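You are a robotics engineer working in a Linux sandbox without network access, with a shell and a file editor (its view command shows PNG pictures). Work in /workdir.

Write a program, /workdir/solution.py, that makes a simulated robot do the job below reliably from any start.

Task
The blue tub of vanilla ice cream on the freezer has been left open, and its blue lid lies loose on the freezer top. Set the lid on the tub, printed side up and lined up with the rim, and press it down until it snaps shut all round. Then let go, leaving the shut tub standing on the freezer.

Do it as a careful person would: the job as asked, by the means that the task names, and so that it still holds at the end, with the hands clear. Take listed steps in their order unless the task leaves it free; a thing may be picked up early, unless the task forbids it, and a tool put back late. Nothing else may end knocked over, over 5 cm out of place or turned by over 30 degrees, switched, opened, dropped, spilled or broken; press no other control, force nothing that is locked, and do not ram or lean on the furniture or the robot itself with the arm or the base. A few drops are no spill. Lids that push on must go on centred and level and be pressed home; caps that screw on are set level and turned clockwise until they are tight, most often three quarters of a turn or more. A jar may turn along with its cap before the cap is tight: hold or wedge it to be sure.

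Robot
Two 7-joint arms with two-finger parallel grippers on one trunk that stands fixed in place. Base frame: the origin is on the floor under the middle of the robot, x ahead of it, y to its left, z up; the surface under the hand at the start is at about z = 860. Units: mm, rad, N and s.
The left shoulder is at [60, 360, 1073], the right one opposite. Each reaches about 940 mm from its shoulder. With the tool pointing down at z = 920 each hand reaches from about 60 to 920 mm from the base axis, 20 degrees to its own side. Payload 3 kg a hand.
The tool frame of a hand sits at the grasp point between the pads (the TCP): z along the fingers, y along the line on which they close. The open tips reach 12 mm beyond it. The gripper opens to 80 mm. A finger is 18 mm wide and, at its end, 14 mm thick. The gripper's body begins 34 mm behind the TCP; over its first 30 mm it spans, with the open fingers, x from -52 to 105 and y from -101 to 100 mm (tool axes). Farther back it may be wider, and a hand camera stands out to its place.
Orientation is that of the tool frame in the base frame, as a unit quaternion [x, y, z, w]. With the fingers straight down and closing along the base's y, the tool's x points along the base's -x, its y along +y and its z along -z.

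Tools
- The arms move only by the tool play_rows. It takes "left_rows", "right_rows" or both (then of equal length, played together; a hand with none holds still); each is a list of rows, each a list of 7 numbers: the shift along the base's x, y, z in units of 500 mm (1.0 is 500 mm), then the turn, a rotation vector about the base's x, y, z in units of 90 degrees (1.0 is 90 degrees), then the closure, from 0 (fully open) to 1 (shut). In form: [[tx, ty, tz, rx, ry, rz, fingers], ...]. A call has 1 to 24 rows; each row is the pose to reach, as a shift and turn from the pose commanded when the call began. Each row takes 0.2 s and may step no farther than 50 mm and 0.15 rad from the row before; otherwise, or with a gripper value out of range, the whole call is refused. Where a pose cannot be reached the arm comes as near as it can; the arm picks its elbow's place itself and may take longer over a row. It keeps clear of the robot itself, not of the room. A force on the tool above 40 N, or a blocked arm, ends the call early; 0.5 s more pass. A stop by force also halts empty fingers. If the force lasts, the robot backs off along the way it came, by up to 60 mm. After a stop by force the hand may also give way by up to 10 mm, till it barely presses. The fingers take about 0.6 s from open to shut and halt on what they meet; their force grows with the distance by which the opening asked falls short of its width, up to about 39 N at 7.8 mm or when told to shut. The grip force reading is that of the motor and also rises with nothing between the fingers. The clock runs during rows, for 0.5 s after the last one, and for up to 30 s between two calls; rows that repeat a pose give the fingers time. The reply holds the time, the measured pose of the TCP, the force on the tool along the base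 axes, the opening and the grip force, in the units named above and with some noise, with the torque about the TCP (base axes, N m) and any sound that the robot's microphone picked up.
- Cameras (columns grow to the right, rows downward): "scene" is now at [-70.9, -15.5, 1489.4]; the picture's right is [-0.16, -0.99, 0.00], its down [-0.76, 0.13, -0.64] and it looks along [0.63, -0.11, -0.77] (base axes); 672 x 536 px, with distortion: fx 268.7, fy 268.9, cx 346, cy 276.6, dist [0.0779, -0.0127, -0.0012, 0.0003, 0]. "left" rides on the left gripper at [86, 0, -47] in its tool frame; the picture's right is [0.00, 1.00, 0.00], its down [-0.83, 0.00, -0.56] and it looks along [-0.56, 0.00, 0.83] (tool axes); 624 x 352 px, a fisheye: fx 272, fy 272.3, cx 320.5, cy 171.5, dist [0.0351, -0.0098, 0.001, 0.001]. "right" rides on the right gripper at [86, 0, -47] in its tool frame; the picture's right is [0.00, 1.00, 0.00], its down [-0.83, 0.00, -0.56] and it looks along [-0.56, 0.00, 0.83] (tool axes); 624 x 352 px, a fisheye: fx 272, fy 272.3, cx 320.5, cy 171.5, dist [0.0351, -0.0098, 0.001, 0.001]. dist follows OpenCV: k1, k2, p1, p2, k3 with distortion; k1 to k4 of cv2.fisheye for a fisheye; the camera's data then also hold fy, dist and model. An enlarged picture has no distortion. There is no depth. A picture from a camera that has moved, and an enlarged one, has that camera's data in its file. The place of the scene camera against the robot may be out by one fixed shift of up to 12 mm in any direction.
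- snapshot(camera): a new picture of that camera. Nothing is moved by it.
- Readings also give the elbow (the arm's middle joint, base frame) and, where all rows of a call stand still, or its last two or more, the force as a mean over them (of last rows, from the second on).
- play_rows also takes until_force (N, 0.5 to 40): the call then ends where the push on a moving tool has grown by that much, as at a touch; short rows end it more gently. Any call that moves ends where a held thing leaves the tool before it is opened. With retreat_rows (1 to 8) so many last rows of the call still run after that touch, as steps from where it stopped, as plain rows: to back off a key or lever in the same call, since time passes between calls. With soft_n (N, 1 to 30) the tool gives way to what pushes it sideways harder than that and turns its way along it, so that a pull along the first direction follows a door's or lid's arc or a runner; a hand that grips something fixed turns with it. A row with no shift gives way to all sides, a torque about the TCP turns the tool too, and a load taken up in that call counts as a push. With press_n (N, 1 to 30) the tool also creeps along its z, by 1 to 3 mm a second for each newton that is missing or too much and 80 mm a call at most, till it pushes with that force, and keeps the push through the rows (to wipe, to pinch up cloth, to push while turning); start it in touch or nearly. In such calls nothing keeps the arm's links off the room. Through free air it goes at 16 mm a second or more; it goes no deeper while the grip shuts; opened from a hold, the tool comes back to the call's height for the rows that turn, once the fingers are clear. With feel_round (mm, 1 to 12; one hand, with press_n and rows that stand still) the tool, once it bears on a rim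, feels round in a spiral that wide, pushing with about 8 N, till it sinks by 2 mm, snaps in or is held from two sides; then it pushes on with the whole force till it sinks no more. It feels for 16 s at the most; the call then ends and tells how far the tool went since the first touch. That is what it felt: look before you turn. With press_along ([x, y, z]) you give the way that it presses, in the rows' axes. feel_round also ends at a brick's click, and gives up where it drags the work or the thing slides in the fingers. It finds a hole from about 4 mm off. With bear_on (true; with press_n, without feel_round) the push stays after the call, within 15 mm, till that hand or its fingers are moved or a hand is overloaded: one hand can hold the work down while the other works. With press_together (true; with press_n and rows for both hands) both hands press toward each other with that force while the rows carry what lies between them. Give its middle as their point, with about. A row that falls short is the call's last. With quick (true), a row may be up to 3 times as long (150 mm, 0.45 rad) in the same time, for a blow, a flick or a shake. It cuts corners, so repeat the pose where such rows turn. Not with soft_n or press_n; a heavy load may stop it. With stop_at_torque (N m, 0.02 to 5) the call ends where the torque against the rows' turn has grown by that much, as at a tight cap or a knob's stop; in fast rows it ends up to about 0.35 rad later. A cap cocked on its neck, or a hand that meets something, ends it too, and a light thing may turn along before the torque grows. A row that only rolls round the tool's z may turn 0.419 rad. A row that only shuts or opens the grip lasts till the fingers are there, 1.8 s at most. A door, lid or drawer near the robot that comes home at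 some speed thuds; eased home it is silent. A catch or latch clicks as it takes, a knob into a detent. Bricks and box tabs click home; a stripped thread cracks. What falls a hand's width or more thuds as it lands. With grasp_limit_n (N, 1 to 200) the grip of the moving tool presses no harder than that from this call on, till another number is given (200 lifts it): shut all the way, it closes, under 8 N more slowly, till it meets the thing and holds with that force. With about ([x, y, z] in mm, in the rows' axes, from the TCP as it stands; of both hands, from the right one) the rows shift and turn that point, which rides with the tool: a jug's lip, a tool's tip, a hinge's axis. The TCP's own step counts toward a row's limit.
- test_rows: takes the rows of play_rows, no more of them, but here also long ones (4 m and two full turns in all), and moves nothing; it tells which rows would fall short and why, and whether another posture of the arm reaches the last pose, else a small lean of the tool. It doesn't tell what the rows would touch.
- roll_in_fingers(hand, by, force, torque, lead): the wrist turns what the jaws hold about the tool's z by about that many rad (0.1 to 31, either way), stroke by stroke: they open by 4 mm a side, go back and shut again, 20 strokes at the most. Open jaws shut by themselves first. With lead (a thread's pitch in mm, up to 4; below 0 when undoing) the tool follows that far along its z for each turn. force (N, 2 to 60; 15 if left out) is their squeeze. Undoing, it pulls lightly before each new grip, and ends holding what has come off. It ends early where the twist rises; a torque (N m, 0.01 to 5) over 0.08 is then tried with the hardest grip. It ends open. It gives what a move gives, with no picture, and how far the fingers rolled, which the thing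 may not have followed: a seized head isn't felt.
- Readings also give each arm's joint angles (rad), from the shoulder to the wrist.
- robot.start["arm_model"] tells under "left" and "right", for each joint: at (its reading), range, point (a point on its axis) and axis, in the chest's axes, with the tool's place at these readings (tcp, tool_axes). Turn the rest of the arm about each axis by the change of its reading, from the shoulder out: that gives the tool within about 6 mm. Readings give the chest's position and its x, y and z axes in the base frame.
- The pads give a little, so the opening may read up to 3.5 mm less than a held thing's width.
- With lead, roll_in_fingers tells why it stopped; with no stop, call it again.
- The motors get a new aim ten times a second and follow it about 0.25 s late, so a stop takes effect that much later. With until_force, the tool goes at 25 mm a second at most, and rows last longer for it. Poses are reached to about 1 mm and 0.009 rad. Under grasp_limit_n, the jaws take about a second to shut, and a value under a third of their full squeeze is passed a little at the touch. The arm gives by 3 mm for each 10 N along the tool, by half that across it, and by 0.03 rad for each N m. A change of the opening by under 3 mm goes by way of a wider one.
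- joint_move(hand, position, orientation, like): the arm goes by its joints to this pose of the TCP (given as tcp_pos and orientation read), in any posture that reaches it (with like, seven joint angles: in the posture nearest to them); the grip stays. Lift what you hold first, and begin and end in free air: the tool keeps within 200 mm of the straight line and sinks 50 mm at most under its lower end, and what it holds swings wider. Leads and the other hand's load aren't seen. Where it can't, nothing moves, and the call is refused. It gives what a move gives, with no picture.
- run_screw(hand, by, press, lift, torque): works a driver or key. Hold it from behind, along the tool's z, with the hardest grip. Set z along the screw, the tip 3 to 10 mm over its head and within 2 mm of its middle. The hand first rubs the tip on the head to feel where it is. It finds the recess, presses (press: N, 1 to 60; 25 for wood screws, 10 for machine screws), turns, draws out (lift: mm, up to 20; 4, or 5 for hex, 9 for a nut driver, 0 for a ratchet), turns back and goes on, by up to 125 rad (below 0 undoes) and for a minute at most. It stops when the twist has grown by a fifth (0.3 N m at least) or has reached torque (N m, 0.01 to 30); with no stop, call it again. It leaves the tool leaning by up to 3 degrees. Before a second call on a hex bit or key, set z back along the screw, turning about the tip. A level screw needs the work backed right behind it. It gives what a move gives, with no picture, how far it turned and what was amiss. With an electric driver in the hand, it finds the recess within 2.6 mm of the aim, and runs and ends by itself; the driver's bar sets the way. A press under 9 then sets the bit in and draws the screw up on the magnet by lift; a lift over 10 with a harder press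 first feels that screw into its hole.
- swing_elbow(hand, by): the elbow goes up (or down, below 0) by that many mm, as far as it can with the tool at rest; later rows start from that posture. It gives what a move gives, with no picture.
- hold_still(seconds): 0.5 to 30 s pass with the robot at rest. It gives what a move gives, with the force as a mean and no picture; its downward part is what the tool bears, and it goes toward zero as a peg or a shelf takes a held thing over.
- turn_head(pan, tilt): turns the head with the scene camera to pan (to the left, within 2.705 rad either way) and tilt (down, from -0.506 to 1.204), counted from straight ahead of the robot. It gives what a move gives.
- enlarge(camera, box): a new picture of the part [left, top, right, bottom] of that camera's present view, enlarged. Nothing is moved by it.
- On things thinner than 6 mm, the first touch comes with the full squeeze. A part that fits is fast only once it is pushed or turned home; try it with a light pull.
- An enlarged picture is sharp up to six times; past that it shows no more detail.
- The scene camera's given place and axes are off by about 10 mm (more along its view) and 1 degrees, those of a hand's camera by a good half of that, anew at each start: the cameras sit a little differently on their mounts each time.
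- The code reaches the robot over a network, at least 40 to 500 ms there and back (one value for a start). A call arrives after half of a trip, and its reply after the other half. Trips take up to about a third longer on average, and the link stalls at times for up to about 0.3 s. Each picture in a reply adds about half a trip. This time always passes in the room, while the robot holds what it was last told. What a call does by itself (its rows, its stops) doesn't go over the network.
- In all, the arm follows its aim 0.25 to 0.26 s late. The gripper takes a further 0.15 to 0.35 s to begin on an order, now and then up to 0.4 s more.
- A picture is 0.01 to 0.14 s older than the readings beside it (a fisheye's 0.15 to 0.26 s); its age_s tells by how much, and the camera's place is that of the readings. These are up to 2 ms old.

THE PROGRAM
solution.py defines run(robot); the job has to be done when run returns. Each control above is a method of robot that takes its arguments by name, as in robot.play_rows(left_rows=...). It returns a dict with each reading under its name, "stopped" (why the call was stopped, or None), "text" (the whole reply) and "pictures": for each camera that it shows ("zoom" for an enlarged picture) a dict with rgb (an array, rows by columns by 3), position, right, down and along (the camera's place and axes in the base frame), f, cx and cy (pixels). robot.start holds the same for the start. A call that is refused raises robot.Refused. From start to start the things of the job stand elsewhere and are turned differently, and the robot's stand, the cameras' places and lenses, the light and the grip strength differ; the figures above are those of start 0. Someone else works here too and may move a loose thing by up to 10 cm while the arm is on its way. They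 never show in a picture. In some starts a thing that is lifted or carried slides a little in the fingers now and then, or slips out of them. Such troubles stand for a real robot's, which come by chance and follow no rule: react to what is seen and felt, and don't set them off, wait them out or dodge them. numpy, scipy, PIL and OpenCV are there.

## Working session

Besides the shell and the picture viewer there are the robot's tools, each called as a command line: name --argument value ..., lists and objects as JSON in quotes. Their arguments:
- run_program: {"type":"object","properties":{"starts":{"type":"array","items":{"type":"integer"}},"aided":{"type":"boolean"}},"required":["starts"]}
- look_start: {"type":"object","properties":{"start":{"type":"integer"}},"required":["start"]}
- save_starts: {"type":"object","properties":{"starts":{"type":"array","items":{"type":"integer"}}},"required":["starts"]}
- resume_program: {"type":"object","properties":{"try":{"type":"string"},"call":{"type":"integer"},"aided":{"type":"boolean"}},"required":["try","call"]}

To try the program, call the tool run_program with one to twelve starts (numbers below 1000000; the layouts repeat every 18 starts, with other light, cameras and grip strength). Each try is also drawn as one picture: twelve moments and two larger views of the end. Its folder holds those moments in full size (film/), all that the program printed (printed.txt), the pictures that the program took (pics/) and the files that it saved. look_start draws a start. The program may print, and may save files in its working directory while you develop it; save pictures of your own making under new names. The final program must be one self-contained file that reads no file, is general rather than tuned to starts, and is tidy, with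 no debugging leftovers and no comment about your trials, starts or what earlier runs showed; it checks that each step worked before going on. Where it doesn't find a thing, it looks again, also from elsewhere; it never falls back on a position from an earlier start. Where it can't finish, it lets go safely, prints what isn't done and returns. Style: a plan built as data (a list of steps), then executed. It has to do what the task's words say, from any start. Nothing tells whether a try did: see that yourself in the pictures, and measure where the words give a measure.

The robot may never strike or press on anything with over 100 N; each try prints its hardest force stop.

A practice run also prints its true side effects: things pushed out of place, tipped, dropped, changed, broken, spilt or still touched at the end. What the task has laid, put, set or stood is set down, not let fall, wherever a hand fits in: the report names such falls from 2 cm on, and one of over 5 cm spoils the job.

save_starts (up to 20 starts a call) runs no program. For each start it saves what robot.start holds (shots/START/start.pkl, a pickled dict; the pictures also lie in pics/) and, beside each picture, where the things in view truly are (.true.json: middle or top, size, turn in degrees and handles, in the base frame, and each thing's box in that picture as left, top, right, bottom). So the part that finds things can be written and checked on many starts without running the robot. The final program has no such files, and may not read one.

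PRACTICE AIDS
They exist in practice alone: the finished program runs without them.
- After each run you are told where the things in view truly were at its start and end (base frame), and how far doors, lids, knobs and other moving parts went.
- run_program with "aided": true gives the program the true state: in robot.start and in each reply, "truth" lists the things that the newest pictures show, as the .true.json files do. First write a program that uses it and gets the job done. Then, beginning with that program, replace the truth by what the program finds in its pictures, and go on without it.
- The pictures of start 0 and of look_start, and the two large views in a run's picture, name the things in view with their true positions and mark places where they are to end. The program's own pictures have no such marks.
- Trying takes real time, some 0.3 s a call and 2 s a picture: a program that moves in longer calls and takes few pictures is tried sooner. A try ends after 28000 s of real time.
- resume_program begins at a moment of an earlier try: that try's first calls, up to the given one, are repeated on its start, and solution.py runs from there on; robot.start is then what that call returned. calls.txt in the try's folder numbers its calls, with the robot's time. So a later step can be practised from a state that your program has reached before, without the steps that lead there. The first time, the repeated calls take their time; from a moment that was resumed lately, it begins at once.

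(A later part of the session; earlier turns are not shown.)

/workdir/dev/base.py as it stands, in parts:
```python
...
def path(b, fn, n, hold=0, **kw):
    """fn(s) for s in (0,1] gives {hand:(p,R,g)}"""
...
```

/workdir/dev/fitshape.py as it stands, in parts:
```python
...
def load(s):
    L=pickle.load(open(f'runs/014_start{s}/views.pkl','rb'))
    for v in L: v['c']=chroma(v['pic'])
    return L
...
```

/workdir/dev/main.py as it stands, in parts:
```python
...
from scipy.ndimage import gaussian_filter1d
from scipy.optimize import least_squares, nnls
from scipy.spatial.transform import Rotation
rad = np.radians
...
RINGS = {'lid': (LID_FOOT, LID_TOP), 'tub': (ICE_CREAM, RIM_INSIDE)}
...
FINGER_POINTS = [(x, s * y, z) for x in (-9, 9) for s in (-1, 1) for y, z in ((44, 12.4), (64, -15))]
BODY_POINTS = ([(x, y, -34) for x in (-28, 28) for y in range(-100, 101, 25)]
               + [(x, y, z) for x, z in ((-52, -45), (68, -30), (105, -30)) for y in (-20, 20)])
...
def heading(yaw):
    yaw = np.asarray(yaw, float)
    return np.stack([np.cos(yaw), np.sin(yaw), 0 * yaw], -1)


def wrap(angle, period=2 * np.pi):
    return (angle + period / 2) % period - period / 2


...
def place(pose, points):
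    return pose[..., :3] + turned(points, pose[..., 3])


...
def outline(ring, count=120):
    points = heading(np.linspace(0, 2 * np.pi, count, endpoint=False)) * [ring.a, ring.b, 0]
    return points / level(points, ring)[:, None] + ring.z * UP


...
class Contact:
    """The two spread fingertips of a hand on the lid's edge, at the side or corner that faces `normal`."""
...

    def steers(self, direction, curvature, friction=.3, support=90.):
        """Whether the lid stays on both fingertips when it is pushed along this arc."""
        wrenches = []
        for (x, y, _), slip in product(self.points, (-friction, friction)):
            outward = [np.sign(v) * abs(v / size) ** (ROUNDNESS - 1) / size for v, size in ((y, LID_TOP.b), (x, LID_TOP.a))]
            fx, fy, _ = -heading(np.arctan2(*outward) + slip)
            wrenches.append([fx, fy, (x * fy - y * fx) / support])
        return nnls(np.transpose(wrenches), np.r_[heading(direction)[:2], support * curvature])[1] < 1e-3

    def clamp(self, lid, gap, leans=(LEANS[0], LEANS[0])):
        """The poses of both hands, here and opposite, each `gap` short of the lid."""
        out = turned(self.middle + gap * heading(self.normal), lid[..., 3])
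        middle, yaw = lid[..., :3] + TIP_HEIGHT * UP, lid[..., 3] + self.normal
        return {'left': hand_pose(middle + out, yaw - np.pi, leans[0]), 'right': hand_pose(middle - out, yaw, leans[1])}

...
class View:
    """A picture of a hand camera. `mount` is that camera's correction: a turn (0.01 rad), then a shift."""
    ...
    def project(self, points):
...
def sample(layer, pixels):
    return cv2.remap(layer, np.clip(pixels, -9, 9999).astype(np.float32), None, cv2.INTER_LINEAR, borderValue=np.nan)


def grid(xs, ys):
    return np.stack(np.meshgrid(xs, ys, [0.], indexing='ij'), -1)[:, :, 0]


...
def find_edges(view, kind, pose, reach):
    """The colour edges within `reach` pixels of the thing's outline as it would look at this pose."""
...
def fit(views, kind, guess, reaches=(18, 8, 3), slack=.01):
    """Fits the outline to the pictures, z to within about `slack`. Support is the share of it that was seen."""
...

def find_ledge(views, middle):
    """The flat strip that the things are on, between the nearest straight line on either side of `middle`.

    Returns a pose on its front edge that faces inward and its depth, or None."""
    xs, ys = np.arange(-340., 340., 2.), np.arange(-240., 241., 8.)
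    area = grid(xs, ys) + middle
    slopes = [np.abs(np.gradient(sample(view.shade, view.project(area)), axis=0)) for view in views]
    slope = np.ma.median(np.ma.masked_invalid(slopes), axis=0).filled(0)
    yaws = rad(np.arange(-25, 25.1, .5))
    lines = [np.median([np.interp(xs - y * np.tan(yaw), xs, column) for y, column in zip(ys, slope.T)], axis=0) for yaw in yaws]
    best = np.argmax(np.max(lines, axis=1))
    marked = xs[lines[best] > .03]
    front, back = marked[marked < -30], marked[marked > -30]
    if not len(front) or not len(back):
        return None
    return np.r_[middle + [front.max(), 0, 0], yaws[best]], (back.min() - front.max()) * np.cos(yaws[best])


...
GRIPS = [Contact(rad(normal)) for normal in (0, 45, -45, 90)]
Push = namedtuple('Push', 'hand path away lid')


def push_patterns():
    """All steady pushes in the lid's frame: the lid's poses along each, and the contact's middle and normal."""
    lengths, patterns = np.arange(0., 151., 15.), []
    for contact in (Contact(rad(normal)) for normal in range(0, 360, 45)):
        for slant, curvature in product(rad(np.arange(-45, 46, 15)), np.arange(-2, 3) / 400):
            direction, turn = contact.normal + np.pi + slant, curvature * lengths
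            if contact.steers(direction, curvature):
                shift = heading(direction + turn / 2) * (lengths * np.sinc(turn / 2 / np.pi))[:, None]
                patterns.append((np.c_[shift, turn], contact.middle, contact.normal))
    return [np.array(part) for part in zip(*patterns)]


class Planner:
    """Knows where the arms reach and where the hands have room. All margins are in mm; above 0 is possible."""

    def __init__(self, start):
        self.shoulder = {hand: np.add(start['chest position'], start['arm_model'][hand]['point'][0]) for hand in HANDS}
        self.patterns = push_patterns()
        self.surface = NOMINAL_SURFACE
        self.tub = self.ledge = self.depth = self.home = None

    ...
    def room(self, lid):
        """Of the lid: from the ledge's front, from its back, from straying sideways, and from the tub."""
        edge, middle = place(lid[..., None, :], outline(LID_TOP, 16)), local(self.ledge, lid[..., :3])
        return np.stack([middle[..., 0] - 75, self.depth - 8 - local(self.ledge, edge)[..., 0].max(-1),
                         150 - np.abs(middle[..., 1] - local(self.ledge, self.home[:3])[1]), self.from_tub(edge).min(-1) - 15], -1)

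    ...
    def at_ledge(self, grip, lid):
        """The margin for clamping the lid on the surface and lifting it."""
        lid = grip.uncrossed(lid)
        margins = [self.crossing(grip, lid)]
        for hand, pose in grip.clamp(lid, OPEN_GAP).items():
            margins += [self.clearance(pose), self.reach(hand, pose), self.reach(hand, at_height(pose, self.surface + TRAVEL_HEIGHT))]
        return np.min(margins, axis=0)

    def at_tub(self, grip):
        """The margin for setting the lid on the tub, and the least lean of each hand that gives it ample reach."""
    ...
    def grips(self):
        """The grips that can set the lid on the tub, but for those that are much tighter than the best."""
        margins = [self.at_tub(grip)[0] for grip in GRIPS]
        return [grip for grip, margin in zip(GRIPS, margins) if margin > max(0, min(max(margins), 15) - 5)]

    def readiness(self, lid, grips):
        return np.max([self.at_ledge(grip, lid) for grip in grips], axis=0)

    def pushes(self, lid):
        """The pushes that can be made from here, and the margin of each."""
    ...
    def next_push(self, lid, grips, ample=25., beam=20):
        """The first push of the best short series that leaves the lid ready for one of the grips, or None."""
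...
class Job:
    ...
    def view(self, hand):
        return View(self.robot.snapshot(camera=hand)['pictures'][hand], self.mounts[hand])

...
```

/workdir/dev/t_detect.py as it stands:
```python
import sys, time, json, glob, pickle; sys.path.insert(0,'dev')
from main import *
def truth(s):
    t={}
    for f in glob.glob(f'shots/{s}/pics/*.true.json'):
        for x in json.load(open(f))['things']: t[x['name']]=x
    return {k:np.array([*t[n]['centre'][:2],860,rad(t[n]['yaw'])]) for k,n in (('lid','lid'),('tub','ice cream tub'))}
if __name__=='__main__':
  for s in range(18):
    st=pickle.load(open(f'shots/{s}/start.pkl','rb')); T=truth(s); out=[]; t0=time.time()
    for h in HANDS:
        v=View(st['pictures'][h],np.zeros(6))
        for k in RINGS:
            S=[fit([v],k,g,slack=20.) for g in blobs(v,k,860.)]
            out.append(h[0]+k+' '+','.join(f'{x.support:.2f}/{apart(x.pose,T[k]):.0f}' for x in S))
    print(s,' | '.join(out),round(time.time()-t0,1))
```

View /tmp/m.png

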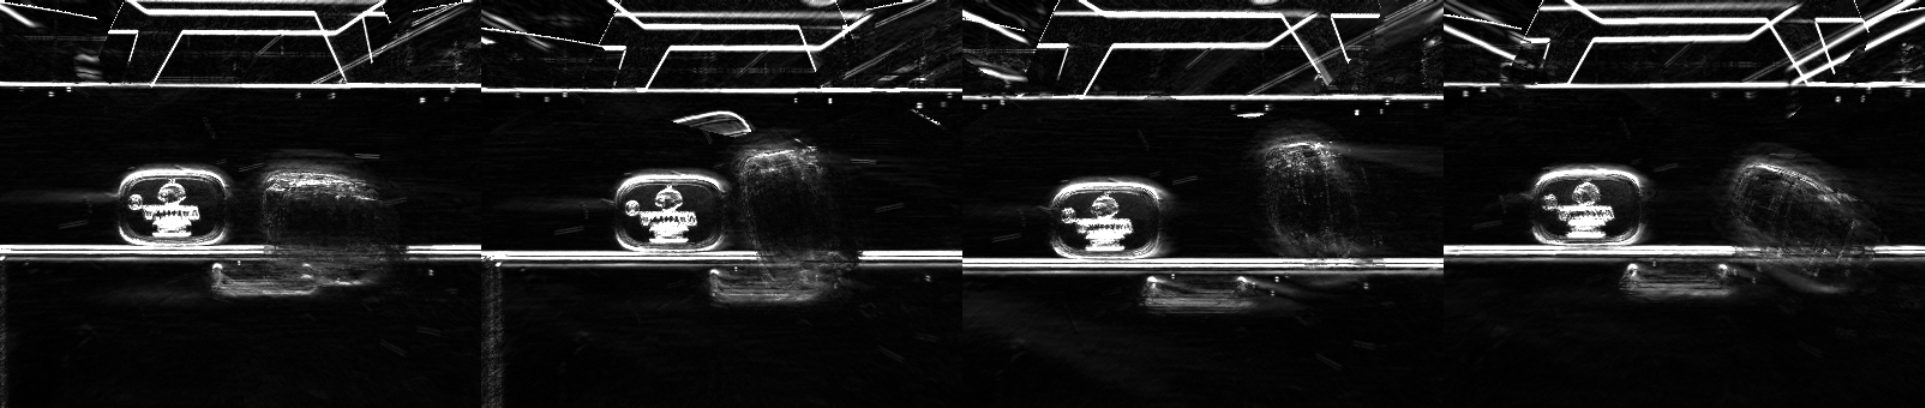

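```bash
cd /workdir && cat > /tmp/p.py <<'EOF'
import sys, pickle; sys.path.insert(0,'dev')
from main import *
D=pickle.load(open('runs/019_start3/pushes.pkl','rb'))
for d in sorted(D,key=lambda d:(abs(abs(d[1])-90),abs(d[2]),d[1],d[3])):
    c=Contact(rad(d[1])); 
    need=next((f for f in np.arange(.02,.6,.02) if c.steers(c.normal+np.pi+rad(d[2]),d[3]/400,f)),9)
    need2=next((f for f in np.arange(.02,.6,.02) if c.steers(c.normal+np.pi+rad(d[2]),d[3]/400,f,60.)),9)
    print(np.round(d,1).tolist(), 'need',round(need,2),round(need2,2))
EOF
python /tmp/p.py; tail -60 runs/019_start3/solution.py
```

```text
[50.0, -90.0, 0.0, 0.0, 75.0, -0.7, 3.6, 0.0] need 0.02 0.02
[50.0, 90.0, 0.0, -0.0, 75.0, 0.6, -2.8, -0.0] need 0.02 0.02
[50.0, 90.0, 0.0, 0.0, 75.0, 1.0, -0.3, 0.0] need 0.02 0.02
[25.0, 90.0, 0.0, 0.0, 75.0, -0.0, -0.3, 0.0] need 0.02 0.02
[100.0, 90.0, 0.0, -0.0, 90.0, 3.1, 0.9, -0.0] need 0.02 0.02
[100.0, -90.0, -0.0, 0.0, 105.0, 1.6, 2.3, -0.0] need 0.02 0.02
[25.0, -90.0, -15.0, 0.0, 75.0, -0.7, 11.8, -0.0] need 0.26 0.26
[100.0, -90.0, 15.0, 0.0, 105.0, -1.9, -9.9, 0.0] need 0.26 0.26
[100.0, -90.0, -15.0, 0.0, 105.0, -0.5, 18.5, -0.1] need 0.26 0.26
[25.0, 90.0, 15.0, -0.0, 105.0, -0.1, -25.4, 0.1] need 0.26 0.26
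[25.0, 90.0, 15.0, 0.0, 105.0, 0.7, -15.0, 0.1] need 0.26 0.26
[100.0, 90.0, -15.0, 0.0, 75.0, 1.7, 7.9, -0.0] need 0.26 0.26
[25.0, -90.0, -15.0, 0.0, 75.0, -0.1, 11.6, -0.0] need 0.26 0.26
[25.0, 90.0, -15.0, 0.0, 90.0, -0.3, 12.8, -0.0] need 0.26 0.26
[100.0, 90.0, -15.0, 0.0, 120.0, 4.9, 18.0, -0.0] need 0.26 0.26
[100.0, -90.0, 15.0, -0.0, 90.0, -1.5, -18.7, 0.1] need 0.26 0.26
[25.0, -45.0, 15.0, 0.0, 75.0, -0.6, 2.5, 0.0] need 0.14 0.14
[25.0, -45.0, -15.0, 0.0, 90.0, 0.8, 3.4, 0.1] need 9 9
[50.0, -45.0, -15.0, 0.0, 75.0, 1.4, 0.3, -0.0] need 9 9
[25.0, -45.0, 30.0, -0.0, 75.0, -1.4, 3.2, 0.1] need 0.06 0.06
[50.0, -45.0, 30.0, 0.0, 75.0, -0.2, 1.0, -0.0] need 0.06 0.06
[50.0, 135.0, 0.0, 0.0, 75.0, 2.2, 0.3, -0.0] need 0.32 0.32
[50.0, -135.0, 15.0, -0.0, 75.0, 1.1, 1.4, 0.0] need 9 9
[100.0, -135.0, 15.0, -0.0, 75.0, -0.0, -7.7, -0.1] need 9 9
[50.0, -45.0, 15.0, 0.0, 120.0, 2.9, -2.4, -0.1] need 0.12 0.14
[25.0, -45.0, 15.0, 0.0, 90.0, 3.0, -0.6, -0.1] need 0.12 0.14
[25.0, 135.0, 15.0, 0.0, 75.0, 0.1, 2.1, 0.0] need 0.14 0.14
[50.0, 135.0, 15.0, 0.0, 75.0, 1.0, 1.3, 0.0] need 0.14 0.14
[100.0, -135.0, 15.0, -0.0, 105.0, -1.7, -9.1, -0.2] need 9 9
[100.0, -135.0, 15.0, -0.0, 75.0, 1.1, -6.7, -0.1] need 9 9
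[50.0, -135.0, -15.0, 0.0, 90.0, 0.2, -3.7, -0.0] need 0.14 0.14
[25.0, -135.0, -15.0, 0.0, 105.0, 0.7, -1.6, -0.0] need 0.14 0.14
[25.0, 45.0, 15.0, -0.0, 75.0, -0.9, -2.7, -0.0] need 9 9
[50.0, 135.0, -15.0, 0.0, 75.0, -0.6, 4.7, 0.1] need 9 9
[25.0, 135.0, -15.0, 0.0, 75.0, 0.6, 3.9, 0.1] need 9 9
[100.0, 135.0, 15.0, 0.0, 90.0, 4.2, -3.0, -0.1] need 0.12 0.14
[50.0, 135.0, -15.0, 0.0, 75.0, 0.3, 2.1, 0.0] need 9 9
[100.0, 45.0, 15.0, -0.0, 90.0, 1.6, -2.4, -0.0] need 9 9
[50.0, 135.0, -15.0, 0.0, 105.0, 0.1, 5.0, 0.1] need 9 9
[100.0, -135.0, -15.0, -0.0, 75.0, 4.3, -1.7, 0.0] need 0.12 0.14
[100.0, 45.0, -30.0, 0.0, 75.0, -0.7, -3.6, -0.1] need 0.06 0.06
[50.0, 45.0, -30.0, 0.0, 105.0, -0.4, -4.2, -0.1] need 0.06 0.06
[50.0, 135.0, 30.0, -0.0, 75.0, 0.3, 3.4, 0.0] need 0.06 0.06
[100.0, 45.0, -30.0, 0.0, 75.0, 0.4, -1.3, -0.0] need 0.06 0.06
[50.0, -135.0, 30.0, -0.0, 75.0, 4.0, -10.6, -0.1] need 9 9
[25.0, -135.0, 30.0, -0.0, 75.0, 5.8, -8.5, -0.0] need 9 9
[50.0, -135.0, 30.0, -0.0, 90.0, 5.3, -13.5, -0.1] need 9 9
[25.0, 45.0, 30.0, -0.0, 75.0, 4.0, -9.6, -0.0] need 9 9
[25.0, 45.0, 30.0, -0.0, 75.0, 5.3, -9.5, -0.0] need 9 9
[100.0, 45.0, -30.0, 0.0, 75.0, -0.4, -5.4, -0.0] need 0.06 0.06
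[100.0, 135.0, 30.0, -0.0, 75.0, 2.4, 2.2, 0.0] need 0.06 0.06
[25.0, -135.0, -30.0, 0.0, 90.0, -0.7, -1.5, 0.0] need 0.06 0.06
[100.0, 135.0, -30.0, 0.0, 75.0, 2.1, 9.1, 0.1] need 9 9
[25.0, 45.0, -45.0, 0.0, 75.0, 7.1, 2.2, -0.0] need 9 9
[100.0, -180.0, 0.0, 0.0, 105.0, -1.6, -0.2, 0.0] need 0.02 0.02
[50.0, 0.0, 0.0, 0.0, 75.0, -1.1, -2.3, -0.1] need 0.02 0.02
[50.0, 0.0, 15.0, -0.0, 90.0, -1.0, 2.3, 0.1] need 0.1 0.1
[100.0, -180.0, 15.0, -0.0, 75.0, -1.3, 2.8, 0.0] need 0.1 0.1
[25.0, 0.0, 15.0, -0.0, 75.0, 0.6, 1.1, 0.1] need 0.1 0.1
[50.0, 0.0, -15.0, 0.0, 75.0, -0.4, 1.2, 0.0] need 0.1 0.1
            self.arms.move({hand: at_height(self.arms.pose[hand], z - 8)}, step=1.5, until_force=PRESS - 5)
            self.arms.move({hand: at_height(pose, pose[2] + 10)})

    def withdraw(self):
        self.travel({})


Step = namedtuple('Step', 'name action fallback')
PLAN = [
    Step('find the things', Job.find_things, 'find the things'),
    Step('calibrate the cameras', Job.calibrate, 'find the things'),
    Step('survey the freezer top', Job.survey, 'find the things'),
    Step('make room', Job.make_room, 'make room'),
    Step('take the lid', Job.take_lid, 'make room'),
    Step('bring the lid over the tub', Job.bring_lid, 'bring the lid over the tub'),
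    Step('set the lid on the rim', Job.set_lid, 'bring the lid over the tub'),
    Step('press it shut', Job.press_shut, 'press it shut'),
    Step('end', Job.withdraw, 'end'),
]


def run(robot):
    job, names = Job(robot), [step.name for step in PLAN]
    index = setbacks = 0
    while index < len(PLAN) and setbacks < MAX_SETBACKS:
        step = PLAN[index]
        try:
            step.action(job)
            index += 1
        except (Setback, robot.Refused) as trouble:
            print(f'Could not {step.name}: {trouble}')
            index = names.index(getattr(trouble, 'resume', None) or step.fallback)
            setbacks += 1

def run(robot):
    import pickle
    A = Arms(robot); P = Planner(robot.start); rng = np.random.default_rng(1)
    def lid():
        t = [t for t in robot.snapshot(camera='scene')['truth'] if t['name'] == 'lid']
        if not t: t = [t for t in robot.snapshot(camera='right')['truth'] if t['name'] == 'lid']
        return np.array([*t[0]['centre'][:2], 860, rad(t[0]['yaw'])])
    A.travel({}, 1000); L = lid(); centre = np.array([L[0]-70, L[1]-20]); out = []
    P.tub = np.array([5000, 0, 860, 0.]); P.home = L; P.ledge = np.array([L[0]-202, 0, 860, 0.]); P.depth = 266
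    for n in range(60):
        ps = [p for p, m in P.pushes(L) if p.hand == 'right' and m > 15 and len(p.path) >= 6 and abs(p.lid[1]-centre[1]) < 60 and P.room(p.lid).min() > 5]
        if not ps: ps = [p for p, m in P.pushes(L) if p.hand == 'right' and m > 15 and len(p.path) >= 3 and abs(p.lid[1]-centre[1]) < 70]
        p = ps[rng.integers(len(ps))]; speed = (25, 50, 100)[n % 3]
        start, end = (pose + np.r_[away, 0, 0] * 7.6 for pose, away in zip(p.path[[0, -1]], p.away))
        A.travel({'right': at_height(start, 900)}, 900); A.move({'right': at_height(start, 872)}); A.adopt('right'); A.move({'right': start}, step=4.)
        A.move({'right': p.path[0]}, step=4.)
        k = np.linspace(0, len(p.path)-1, int((len(p.path)-1)*15/(speed*.2))+1)[1:]
        path = np.array([np.interp(k, np.arange(len(p.path)), c) for c in p.path.T]).T
        A.play([{'right': q} for q in path]); m = A.measured('right'); A.move({'right': end}); A.rise(900)
        L2 = lid(); L2[3] = p.lid[3] + wrap(L2[3]-p.lid[3], np.pi)
        nrm = np.degrees(wrap(np.arctan2(p.away[0][1], p.away[0][0]) - L[3])); ln = 15*(len(p.path)-1); turn = p.lid[3]-L[3]
        d = p.lid-L; slant = np.degrees(wrap(np.arctan2(d[1], d[0]) - turn/2 - np.arctan2(-p.away[0][1], -p.away[0][0])))
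        e = turned((L2-p.lid)[:3], -np.arctan2(-p.away[1][1], -p.away[1][0]))
        print(f'v{speed} normal {nrm:.0f} slant {slant:.0f} curv {turn/ln*400:.0f} len {ln} err along {e[0]:.0f} side {e[1]:.0f} yaw {np.degrees(L2[3]-p.lid[3]):.0f}  z {m[2]-860:.1f}')
        out.append((speed, nrm, slant, turn/ln, ln, e[0], e[1], L2[3]-p.lid[3])); L = L2
    pickle.dump(out, open('pushes.pkl', 'wb'))
```

```bash
cd /workdir && cat > /tmp/p.py <<'EOF'
import sys, pickle; sys.path.insert(0,'dev')
from main import *
D=pickle.load(open('runs/019_start3/pushes.pkl','rb'))
rows={}
for d in D:
    n=round(d[1]/45)*45; s=round(d[2]/15)*15; c=round(d[3]*400); e=np.array(d[5:])*[1,1,57.3]*100/d[4]
    n=(n+90)%180-90
    if n<0 and n!=-90 or (n in(0,-90) and (s<0 or s==0 and c<0)): n=abs(n) if n!=-90 else n; s,c=-s,-c; e=e*[1,-1,-1]
    rows.setdefault((n,s,c),[]).append(e)
for (n,s,c),E in sorted(rows.items()):
    C=Contact(rad(n))
    need=[round(next((f for f in np.arange(.02,.6,.02) if C.steers(C.normal+np.pi+rad(s),c/400,f,sup)),9),2) for sup in (60,90,120)]
    print((n,s,c),len(E),'mean',np.round(np.mean(E,0),1),'sd',np.round(np.std(E,0),1),'need',need)
EOF
python /tmp/p.py
```

```text
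(-90, 0, 0) 2 mean [ 0.6 -0.4  0. ] sd [0.7 0.  0. ] need [np.float64(0.02), np.float64(0.02), np.float64(0.02)]
(-90, 0, 1) 4 mean [1.2 2.4 0.2] sd [1.6 2.2 0.2] need [np.float64(0.02), np.float64(0.04), 9]
(-90, 15, -2) 4 mean [  0.5 -19.4   3.5] sd [2.2 3.4 1.7] need [np.float64(0.28), np.float64(0.3), 9]
(-90, 15, 0) 6 mean [ -0.  -13.3   2.3] sd [1.3 2.4 0.5] need [np.float64(0.26), np.float64(0.26), np.float64(0.26)]
(0, 0, 0) 1 mean [-1.5 -0.2  0. ] sd [0. 0. 0.] need [np.float64(0.02), np.float64(0.02), np.float64(0.02)]
(0, 0, 1) 1 mean [-1.4 -3.  -9. ] sd [0. 0. 0.] need [np.float64(0.08), np.float64(0.16), 9]
(0, 15, -1) 3 mean [-0.7  2.6  4.7] sd [1.1 0.9 0.8] need [np.float64(0.16), np.float64(0.24), np.float64(0.36)]
(0, 15, 0) 1 mean [-0.5 -1.6 -1.3] sd [0. 0. 0.] need [np.float64(0.1), np.float64(0.1), np.float64(0.1)]
(45, -45, 1) 1 mean [ 9.5  3.  -1. ] sd [0. 0. 0.] need [9, np.float64(0.14), np.float64(0.4)]
(45, -30, 0) 2 mean [-0.5 -1.5  2.4] sd [0.3 0.2 0.2] need [np.float64(0.06), np.float64(0.06), np.float64(0.06)]
(45, -30, 1) 7 mean [ 0.1 -4.2 -3.6] sd [1.5 1.6 1.4] need [np.float64(0.12), np.float64(0.3), np.float64(0.58)]
(45, -15, -1) 4 mean [4.  0.9 5.8] sd [1.2 2.1 1.5] need [np.float64(0.04), np.float64(0.24), 9]
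(45, -15, 0) 5 mean [ 0.3 -2.7 -1.7] sd [0.7 1.  0.8] need [np.float64(0.14), np.float64(0.14), np.float64(0.12)]
(45, 0, -1) 1 mean [ 2.9 -0.4  1. ] sd [0. 0. 0.] need [np.float64(0.16), np.float64(0.06), np.float64(0.32)]
(45, 15, -2) 4 mean [ 1.4 -1.   0.1] sd [0.6 1.9 1.3] need [np.float64(0.16), np.float64(0.24), 9]
(45, 15, -1) 8 mean [-0.  -6.4 -6.5] sd [1.  2.4 2.9] need [np.float64(0.4), np.float64(0.12), np.float64(0.18)]
(45, 30, -2) 6 mean [  5.7 -13.   -3.5] sd [1.5 1.3 2.1] need [9, np.float64(0.14), 9]
```

```bash
cd /workdir && cat > /tmp/p2.py <<'EOF'
import sys; sys.path.insert(0,'dev')
from main import *
for fr,sup in ((.17,60),(.15,75),(.17,75),(.15,90),(.2,70)):
    print(fr,sup,[(n,s,c) for n in (0,45,90) for C in [Contact(rad(n))] for s in range(-45,46,15) for c in range(-2,3) if C.steers(C.normal+np.pi+rad(s),c/400,fr,sup)])
for n in (0,45,90,30,60):
    C=Contact(rad(n)); print(n,C.points.round(1).tolist(),np.degrees(C.bearing).round(1))
EOF
python /tmp/p2.py
```

```text
0.17 60 [(0, -15, 0), (0, -15, 1), (0, 0, -2), (0, 0, -1), (0, 0, 0), (0, 0, 1), (0, 0, 2), (0, 15, -1), (0, 15, 0), (45, -45, 2), (45, -30, 0), (45, -30, 1), (45, -15, -1), (45, -15, 0), (45, 0, -2), (45, 0, -1), (45, 15, -2), (90, 0, -2), (90, 0, -1), (90, 0, 0), (90, 0, 1), (90, 0, 2)]
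0.15 75 [(0, -15, 0), (0, 0, -1), (0, 0, 0), (0, 0, 1), (0, 15, 0), (45, -30, 0), (45, -15, -1), (45, -15, 0), (45, 0, -1), (45, 15, -2), (45, 30, -2), (90, 0, -2), (90, 0, -1), (90, 0, 0), (90, 0, 1), (90, 0, 2)]
0.17 75 [(0, -15, 0), (0, 0, -1), (0, 0, 0), (0, 0, 1), (0, 15, 0), (45, -30, 0), (45, -15, -1), (45, -15, 0), (45, 0, -1), (45, 15, -2), (45, 30, -2), (90, 0, -2), (90, 0, -1), (90, 0, 0), (90, 0, 1), (90, 0, 2)]
0.15 90 [(0, -15, 0), (0, 0, -1), (0, 0, 0), (0, 0, 1), (0, 15, 0), (45, -45, 1), (45, -30, 0), (45, -15, 0), (45, 0, -1), (45, 15, -1), (45, 30, -2), (90, 0, -1), (90, 0, 0), (90, 0, 1)]
0.2 70 [(0, -15, 0), (0, -15, 1), (0, 0, -2), (0, 0, -1), (0, 0, 0), (0, 0, 1), (0, 0, 2), (0, 15, -1), (0, 15, 0), (45, -30, 0), (45, -30, 1), (45, -15, -1), (45, -15, 0), (45, 0, -2), (45, 0, -1), (45, 15, -2), (90, 0, -2), (90, 0, -1), (90, 0, 0), (90, 0, 1), (90, 0, 2)]
0 [[83.3, -30.1, 0.0], [83.3, 30.1, 0.0]] -0.0
45 [[84.9, 14.8, 0.0], [42.3, 57.3, 0.0]] 29.5
90 [[30.2, 58.0, 0.0], [-30.0, 58.0, 0.0]] 89.9
30 [[85.0, 3.4, 0.0], [54.9, 55.4, 0.0]] 22.8
60 [[83.8, 28.0, 0.0], [31.7, 58.0, 0.0]] 36.7
```

```bash
cd /workdir && cat > dev/t_held.py <<'EOF'
import sys, pickle; sys.path.insert(0,'dev')
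from main import *
ims=[]
F=lambda d: np.round(np.r_[d[:3],np.degrees(wrap(d[3],np.pi))],1).tolist()
for run in sys.argv[1:]:
    V=[v for v in pickle.load(open(run+'/views.pkl','rb')) if v['held'] is not None]
    for a,b in zip(V[::2],V[1::2]):
        views=[View(v['picture'],v['mount']) for v in (a,b)]
        s=fit(views,'lid',b['held'],(18,8,4,3),.01); s2=fit(views,'lid',b['held'],(18,8,4,3),5.)
        print(run,'z',round(b['held'][2]-860),'held-true',F(b['held']-b['lid']),'| fit-true',F(s.pose-b['lid']),round(s.support,2),'| free z',F(s2.pose-b['lid']),round(s2.support,2))
        row=[]
        for v in views:
            im=v.picture['rgb'].copy()
            for r in RINGS['lid']:
                for p in v.project(place(b['held'],outline(r))): cv2.circle(im,tuple(int(q) for q in p),0,(255,0,0))
            e=find_edges(v,'lid',s.pose,3)
            for p in e.pixels: cv2.circle(im,tuple(int(q) for q in p),1,(0,255,0))
            row.append(im)
    ims.append(np.hstack(row))
cv2.imwrite('/tmp/m.png',np.vstack(ims[:4])[...,::-1])
EOF
python dev/t_held.py runs/018_start1 runs/018_start5 runs/017_start3
```

```text
runs/018_start1 z 165 held-true [1.6, 0.5, 0.1, 0.5] | fit-true [0.2, -0.4, 0.6, -0.3] 0.56 | free z [0.3, -0.1, 1.1, -0.2] 0.61
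runs/018_start1 z 165 held-true [1.4, 0.8, 0.1, 0.8] | fit-true [-0.1, 0.1, 0.1, -0.1] 0.41 | free z [-0.2, 0.7, 0.9, 0.1] 0.57
runs/018_start1 z 114 held-true [1.0, 0.3, -0.3, 1.1] | fit-true [-0.4, -0.6, 0.2, 0.5] 0.52 | free z [-0.2, -0.2, 0.7, 0.4] 0.62
runs/018_start5 z 166 held-true [-1.5, 0.9, 1.6, 0.4] | fit-true [-1.2, -2.5, 1.6, -0.4] 0.41 | free z [-1.2, -2.5, 1.6, -0.4] 0.42
runs/018_start5 z 114 held-true [-1.2, 1.3, 0.5, 0.6] | fit-true [-0.9, -0.0, 0.5, -0.4] 0.48 | free z [-1.1, -0.0, 0.7, -0.3] 0.52
runs/018_start5 z 165 held-true [-0.9, 1.0, 0.3, 1.0] | fit-true [-0.4, 0.2, 0.4, -0.0] 0.53 | free z [-0.4, 0.2, 0.7, -0.2] 0.55
runs/018_start5 z 164 held-true [-0.7, 1.1, 0.4, 0.8] | fit-true [-0.7, -1.0, 0.4, -0.7] 0.38 | free z [-0.8, -1.4, 0.9, -0.6] 0.5
runs/018_start5 z 114 held-true [-1.3, 1.6, 0.4, 1.5] | fit-true [-0.7, 0.7, 0.4, 0.2] 0.46 | free z [-0.9, 0.8, 0.8, 0.6] 0.5
runs/017_start3 z 165 held-true [0.0, 0.6, -0.0, -0.9] | fit-true [-2.0, -1.1, 0.4, -1.7] 0.64 | free z [-1.5, -1.3, 0.8, -0.9] 0.65
runs/017_start3 z 113 held-true [0.0, 0.5, 0.5, -1.1] | fit-true [-3.5, -3.6, 0.5, 0.8] 0.31 | free z [-2.8, -4.3, 1.3, 0.1] 0.49
```

View /tmp/m.png

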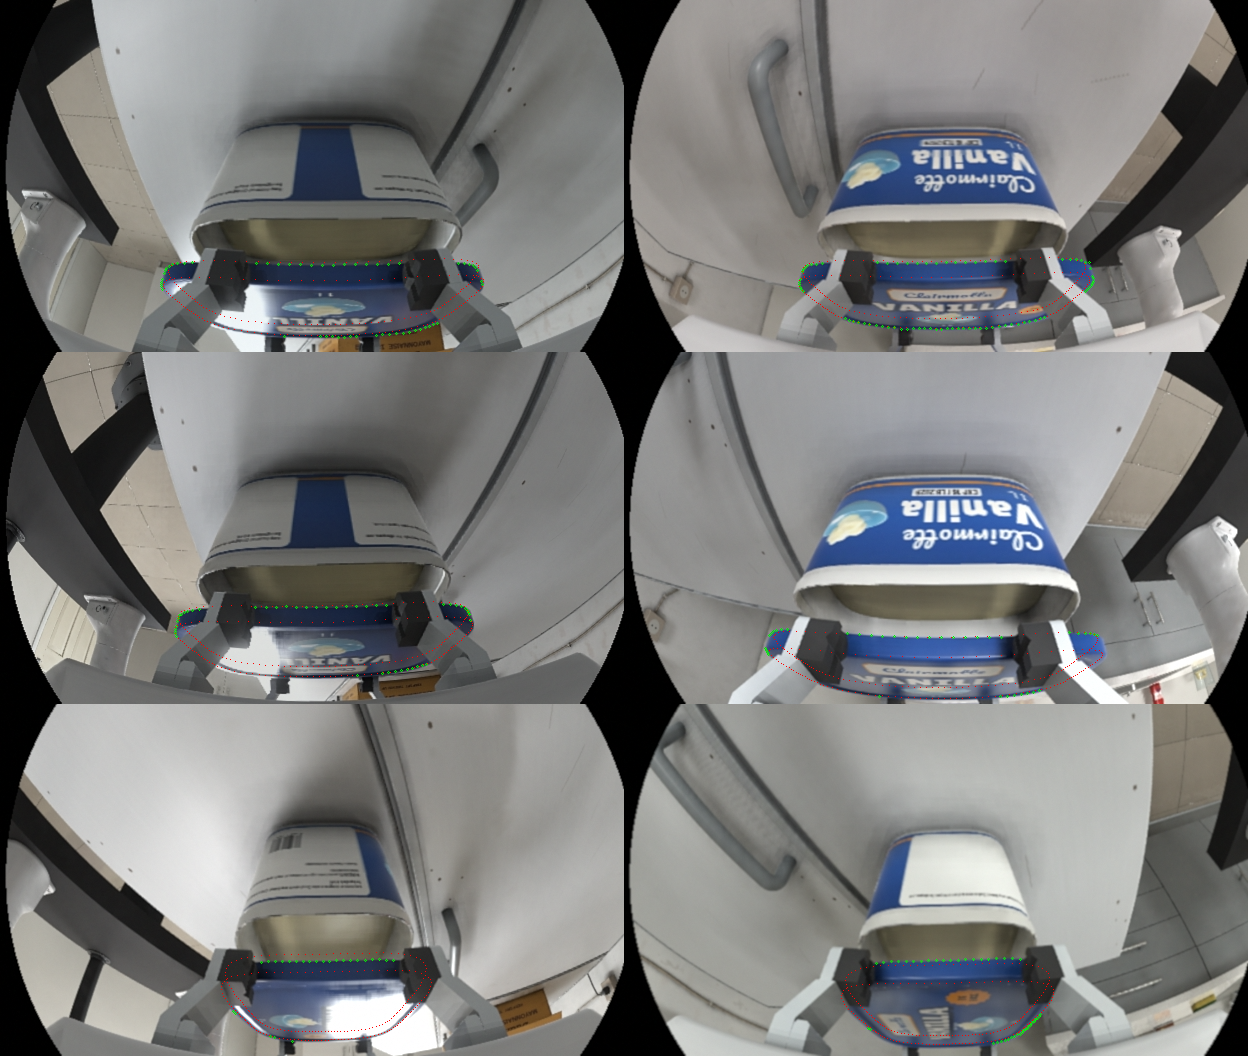

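```bash
cd /workdir && cp dev/main.py dev/main_v1.py && python - <<'EOF'
import re
s=open('dev/main.py').read()
def rep(a,b,n=1):
    global s
    assert s.count(a)>=1,a
    s=s.replace(a,b) if n==0 else s.replace(a,b,n)
rep("from scipy.optimize import least_squares, nnls","from scipy.optimize import least_squares")
i=s.index("    def steers("); j=s.index("    def clamp(")
s=s[:i]+s[j:]
i=s.index("def push_patterns():"); j=s.index("class Planner:")
s=s[:i]+'''def push_patterns():
    """All steady pushes in the lid's frame: the lid's poses along each, and the contact's middle and normal."""
    mirrored = {((side + sign * normal) % 360, sign * slant, sign * bend)
                for normal, slant, bend in STEADY_PUSHES for side in (0, 180) for sign in (1, -1)}
    lengths, patterns = np.arange(0., 151., 15.), []
    for normal, slant, bend in sorted(mirrored):
        contact, turn = Contact(rad(normal)), rad(bend) * lengths / 100
        shift = heading(rad(normal + 180 + slant) + turn / 2) * (lengths * np.sinc(turn / 2 / np.pi))[:, None]
        patterns.append((np.c_[shift, turn], contact.middle, contact.normal))
    return [np.array(part) for part in zip(*patterns)]


'''+s[j:]
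rep('''Push = namedtuple('Push', 'hand path away lid')
''','''Push = namedtuple('Push', 'hand path away lid')
# Pushes in which the lid stays on both fingertips, in degrees: its side, the slant, the turn for each 100 mm.
STEADY_PUSHES = ((0, 0, 0), (0, 15, 0), (90, 0, 0), (90, 0, 14), (90, 0, 28),
                 (45, -30, 0), (45, -15, 0), (45, 0, -14), (45, 15, -28))
''')
rep('''BODY_POINTS = ([(x, y, -34) for x in (-28, 28) for y in range(-100, 101, 25)]''','''BODY_POINTS = ([(x, y, -34) for x in (-33, 33) for y in range(-104, 105, 26)]''')
i=s.index("def find_ledge("); j=s.index("    yaws = rad(np.arange(-25, 25.1, .5))")
s=s[:i]+'''def find_ledge(views, middle):
    """The flat strip that the things are on, between the nearest long straight line on either side of `middle`.

    Returns a pose on its front edge that faces inward and its depth, or None."""
    xs, ys = np.arange(-340., 340., 2.), np.arange(-440., 441., 10.)
    area = grid(xs, ys) + middle
    slopes = [np.abs(np.gradient(sample(view.shade, view.project(area)), axis=0)) for view in views]
    slope = np.ma.median(np.ma.masked_invalid(slopes), axis=0).filled(0)
'''+s[j:]
open('dev/main.py','w').write(s)
EOF
cat > dev/t_plan.py <<'EOF'
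import sys, time, pickle; sys.path.insert(0,'dev')
from main import *
from t_detect import truth
def setup(s):
    st=pickle.load(open(f'shots/{s}/start.pkl','rb')); T=truth(s); P=Planner(st); lid=T['lid']
    P.tub=T['tub']; P.home=lid; P.ledge=np.array([lid[0]-202,0,860,0.]); P.depth=266
    return P,lid
def sim(P,lid,rng=None):
    out=[]; grips=P.grips()
    if not grips: return 'NO GRIP'
    for n in range(8):
        g=max(grips,key=lambda g:P.at_ledge(g,lid))
        if P.at_ledge(g,lid)>4: return f'{n} '+' '.join(out)+f' => grip {np.degrees(g.normal):.0f} margin {P.at_ledge(g,lid):.0f} tub {P.at_tub(g)[0]:.0f} {np.degrees(P.at_tub(g)[1]).round()}'
        p=P.next_push(lid,grips)
        if p is None: return ' '.join(out)+' STUCK'
        lid=p.lid.copy()
        if rng is not None: lid+=rng.normal(size=4)*[2.5,2.5,0,rad(2)]*(.4+len(p.path)/10)
        out.append(f'{p.hand[0]}{np.degrees(p.path[0,3]):.0f}->{np.round(lid[:2]-P.home[:2])},{np.degrees(lid[3]-P.home[3]):.0f}')
    return 'LOOP'
if __name__=='__main__':
  for s in range(18):
    P,lid=setup(s); t0=time.time()
    print(s,[round(np.degrees(g.normal)) for g in P.grips()],sim(P,lid),round(time.time()-t0,1),[sim(P,lid,np.random.default_rng(k)).split(' ')[0] for k in range(5)])
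  print(P.patterns[0].shape)
EOF
python dev/t_plan.py
cat > /tmp/l.py <<'EOF'
import sys, pickle; sys.path.insert(0,'dev')
from main import *
for run in sys.argv[1:]:
    V=pickle.load(open(run+'/views.pkl','rb')); M={v['hand']:v['mount'] for v in V}
    views=[View(v['picture'],M[v['hand']]) for v in V[:10]]
    middle=(V[9]['lid']+V[9]['tub'])[:3]/2; middle[2]=860
    print(run,V[9]['lid'][:2],find_ledge(views,middle))
EOF
python /tmp/l.py runs/018_start0 runs/018_start1 runs/018_start5 runs/017_start3
```

```text
0 [0, -45] 1 r0->[-113.  -34.],34 => grip 0 margin 36 tub 91 [12. 12.] 0.0 ['1', '1', '1', '1', '1']
1 [45, 90]  STUCK 0.1 ['', '', '', '', '']
2 [0, 45, 90] 1 r180->[-89. -10.],13 => grip 0 margin 25 tub 112 [12. 12.] 0.0 ['1', '1', '1', '1', '1']
3 [0, 45] 1 r180->[-60.  -4.],8 => grip 0 margin 25 tub 81 [12. 12.] 0.0 ['1', '1', '1', '1', '1']
4 [0, 45] 1 r180->[-73.  14.],-21 => grip 45 margin 32 tub 121 [12. 12.] 0.0 ['1', '1', '1', '1', '1']
5 [90] 2 r135->[-66.  60.],-25 r155->[-104.   84.],-38 => grip 90 margin 26 tub 47 [12. 12.] 0.2 ['2', '2', '2', '2', '2']
6 [0, -45] 2 r-45->[-25.  17.],-8 r37->[-109.  -68.],8 => grip 0 margin 39 tub 42 [12. 12.] 0.1 ['2', '2', '2', '2', '2']
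7 [45] 1 r180->[-73.  14.],-21 => grip 45 margin 32 tub 69 [12. 12.] 0.0 ['1', '1', '1', '1', '1']
8 [90] 1 r0->[-125.  -43.],38 => grip 90 margin 7 tub 116 [12. 12.] 0.2 ['1', '3', '3', '2', '1']
9 [-45]  STUCK 0.0 ['', '', '', '', '']
10 [0, -45] 1 r180->[-75.  -7.],10 => grip 0 margin 35 tub 74 [12. 12.] 0.0 ['1', '1', '1', '1', '1']
11 [45] 1 r180->[-73.  14.],-21 => grip 45 margin 32 tub 78 [12. 12.] 0.0 ['1', '1', '1', '1', '1']
12 [45] 2 r-45->[-36.  27.],-13 r167->[-125.   36.],0 => grip 45 margin 26 tub 48 [12. 12.] 0.1 ['2', '2', '2', '2', '2']
13 [-45, 90] 1 r0->[-125.  -43.],38 => grip -45 margin 40 tub 52 [12. 12.] 0.0 ['1', '1', '1', '1', '1']
14 [0, -45] 1 r180->[-45.   0.],0 => grip 0 margin 30 tub 14 [12. 32.] 0.0 ['1', '1', '1', '1', '1']
15 [-45, 90] 1 r0->[-87. -19.],25 => grip -45 margin 32 tub 49 [12. 12.] 0.0 ['1', '1', '1', '1', '1']
16 [-45] 1 r180->[-73. -14.],21 => grip -45 margin 32 tub 51 [12. 12.] 0.0 ['1', '1', '1', '1', '1']
17 [-45, 90] 2 r90->[-19. -72.],0 r0->[-120.  -99.],29 => grip -45 margin 30 tub 31 [12. 12.] 0.1 ['2', '2', '2', '2', '2']
(32, 11, 4)
runs/018_start0 [ 700. -150.] (array([501., -39., 860.,   0.]), np.float64(264.0))
runs/018_start1 [ 700. -150.] (array([499. , -64.5, 860. ,   0. ]), np.float64(266.0))
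runs/018_start5 [ 700. -150.] (array([498. ,   8.5, 860. ,   0. ]), np.float64(266.0))
runs/017_start3 [ 700. -150.] (array([500.,   9., 860.,   0.]), np.float64(264.0))
```

```bash
cd /workdir && cat > /tmp/d.py <<'EOF'
import sys; sys.path.insert(0,'dev')
from t_plan import *
for s in (1,9,8):
    P,lid=setup(s); print(s,lid.round(2),P.tub.round(2),[ (round(np.degrees(g.normal)),round(P.at_tub(g)[0])) for g in GRIPS],P.room(lid))
    for p,m in P.pushes(lid): 
        if len(p.path) in (2,6,11): print('  ',p.hand,round(np.degrees(p.path[0,3])),len(p.path),(p.lid-lid).round(2),round(m,1),P.readiness(p.lid,P.grips()).round(),P.readiness(p.lid,GRIPS).round())
    xs=np.arange(-130,20,10); ys=np.arange(-150,151,20)
    L=np.array([[lid[0]+x,lid[1]+y,860,rad(a)] for x in xs for y in ys for a in range(0,180,10)])
    ok=P.room(L).min(-1)>0
    for g in P.grips():
        r=np.where(ok,P.at_ledge(g,L),-99)
        print(' grip',round(np.degrees(g.normal)),'n>15:',(r>15).sum(),'yaws',sorted(set(np.degrees(L[r>15,3]).round().astype(int).tolist())))
EOF
python /tmp/d.py
```

```text
1 [ 700.   -150.    860.     -1.57] [6.74e+02 2.10e+01 8.60e+02 2.10e-01] [(0, -44), (45, 33), (-45, -30), (90, 85)] [127.          -2.3        150.          14.41378976]
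   right 135 2 [-7.5  12.99  0.    0.  ] 79.5 -74.0 -57.0
   right 135 2 [-10.41  10.8    0.    -0.04] 79.5 -69.0 -53.0
   right 135 2 [-12.7    7.97   0.    -0.07] 79.5 -86.0 -53.0
   right 180 2 [-14.99   0.55   0.    -0.07] 25.0 -66.0 -56.0
   right 180 2 [-15.     0.27   0.    -0.04] 22.1 -74.0 -54.0
   right 180 6 [-74.58   6.85   0.    -0.18] 10.7 -56.0 -54.0
   right 180 2 [-15.   0.   0.   0.] 19.3 -74.0 -70.0
   right 180 6 [-75.   0.   0.   0.] 4.5 -35.0 -35.0
   right 180 2 [-15.    -0.27   0.     0.04] 16.8 -68.0 -68.0
   right 180 2 [-14.99  -0.55   0.     0.07] 14.4 -61.0 -61.0
 grip 45 n>15: 77 yaws [20, 30, 40, 50, 60, 70, 80]
 grip 90 n>15: 106 yaws [0, 10, 20, 30, 40, 150, 160, 170]
9 [ 750.   -150.    860.     -1.57] [742.    73.   860.    -0.96] [(0, -50), (45, -124), (-45, 38), (90, -37)] [127.          -2.3        150.          38.85242663]
   right 90 2 [ 0. 15.  0.  0.] 79.8 -78.0 -63.0
   right 90 2 [-3.88 14.49  0.    0.  ] 82.3 -75.0 -59.0
   right -45 2 [-3.88 14.49  0.    0.  ] 31.4 -75.0 -59.0
   right -45 2 [-7.5  12.99  0.    0.  ] 31.4 -72.0 -55.0
   right -45 2 [-10.41  10.8    0.    -0.04] 31.4 -76.0 -53.0
   right -45 2 [-12.7    7.97   0.    -0.07] 31.4 -80.0 -53.0
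   right -45 6 [-56.71  48.44   0.    -0.37] 31.4 -67.0 -36.0
 grip -45 n>15: 167 yaws [100, 110, 120, 130, 140, 150, 160, 170]
8 [ 700.   -150.    860.     -1.57] [ 6.67e+02  4.80e+01  8.60e+02 -1.00e-01] [(0, -75), (45, -9), (-45, 2), (90, 116)] [127.          -2.3        150.          41.76772308]
   right 90 2 [ 0. 15.  0.  0.] 127.7 -126.0 -63.0
   right 90 2 [-3.88 14.49  0.    0.  ] 130.3 -123.0 -59.0
   right 135 2 [-3.88 14.49  0.    0.  ] 79.4 -123.0 -59.0
   right 135 2 [-7.5  12.99  0.    0.  ] 79.4 -121.0 -55.0
   right 135 2 [-10.41  10.8    0.    -0.04] 79.4 -122.0 -53.0
   right 135 2 [-12.7    7.97   0.    -0.07] 79.4 -124.0 -52.0
   right 180 2 [-14.99   0.55   0.    -0.07] 36.1 -127.0 -50.0
   right 180 6 [-73.33  13.59   0.    -0.37] 36.1 -46.0 -46.0
   right 180 2 [-15.     0.27   0.    -0.04] 36.1 -124.0 -46.0
   right 180 6 [-74.58   6.85   0.    -0.18] 35.8 -82.0 -45.0
   right 180 2 [-15.   0.   0.   0.] 36.1 -122.0 -49.0
   right 180 6 [-75.   0.   0.   0.] 33.0 -74.0 -39.0
   right 180 2 [-15.    -0.27   0.     0.04] 35.5 -120.0 -49.0
   right 180 6 [-74.58  -6.85   0.     0.18] 23.1 -63.0 -6.0
   right 180 2 [-14.99  -0.55   0.     0.07] 33.6 -117.0 -48.0
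   right 180 6 [-73.33 -13.59   0.     0.37] 13.9 -50.0 -21.0
 grip 90 n>15: 195 yaws [0, 10, 20, 30, 40, 50, 130, 140, 150, 160, 170]
```

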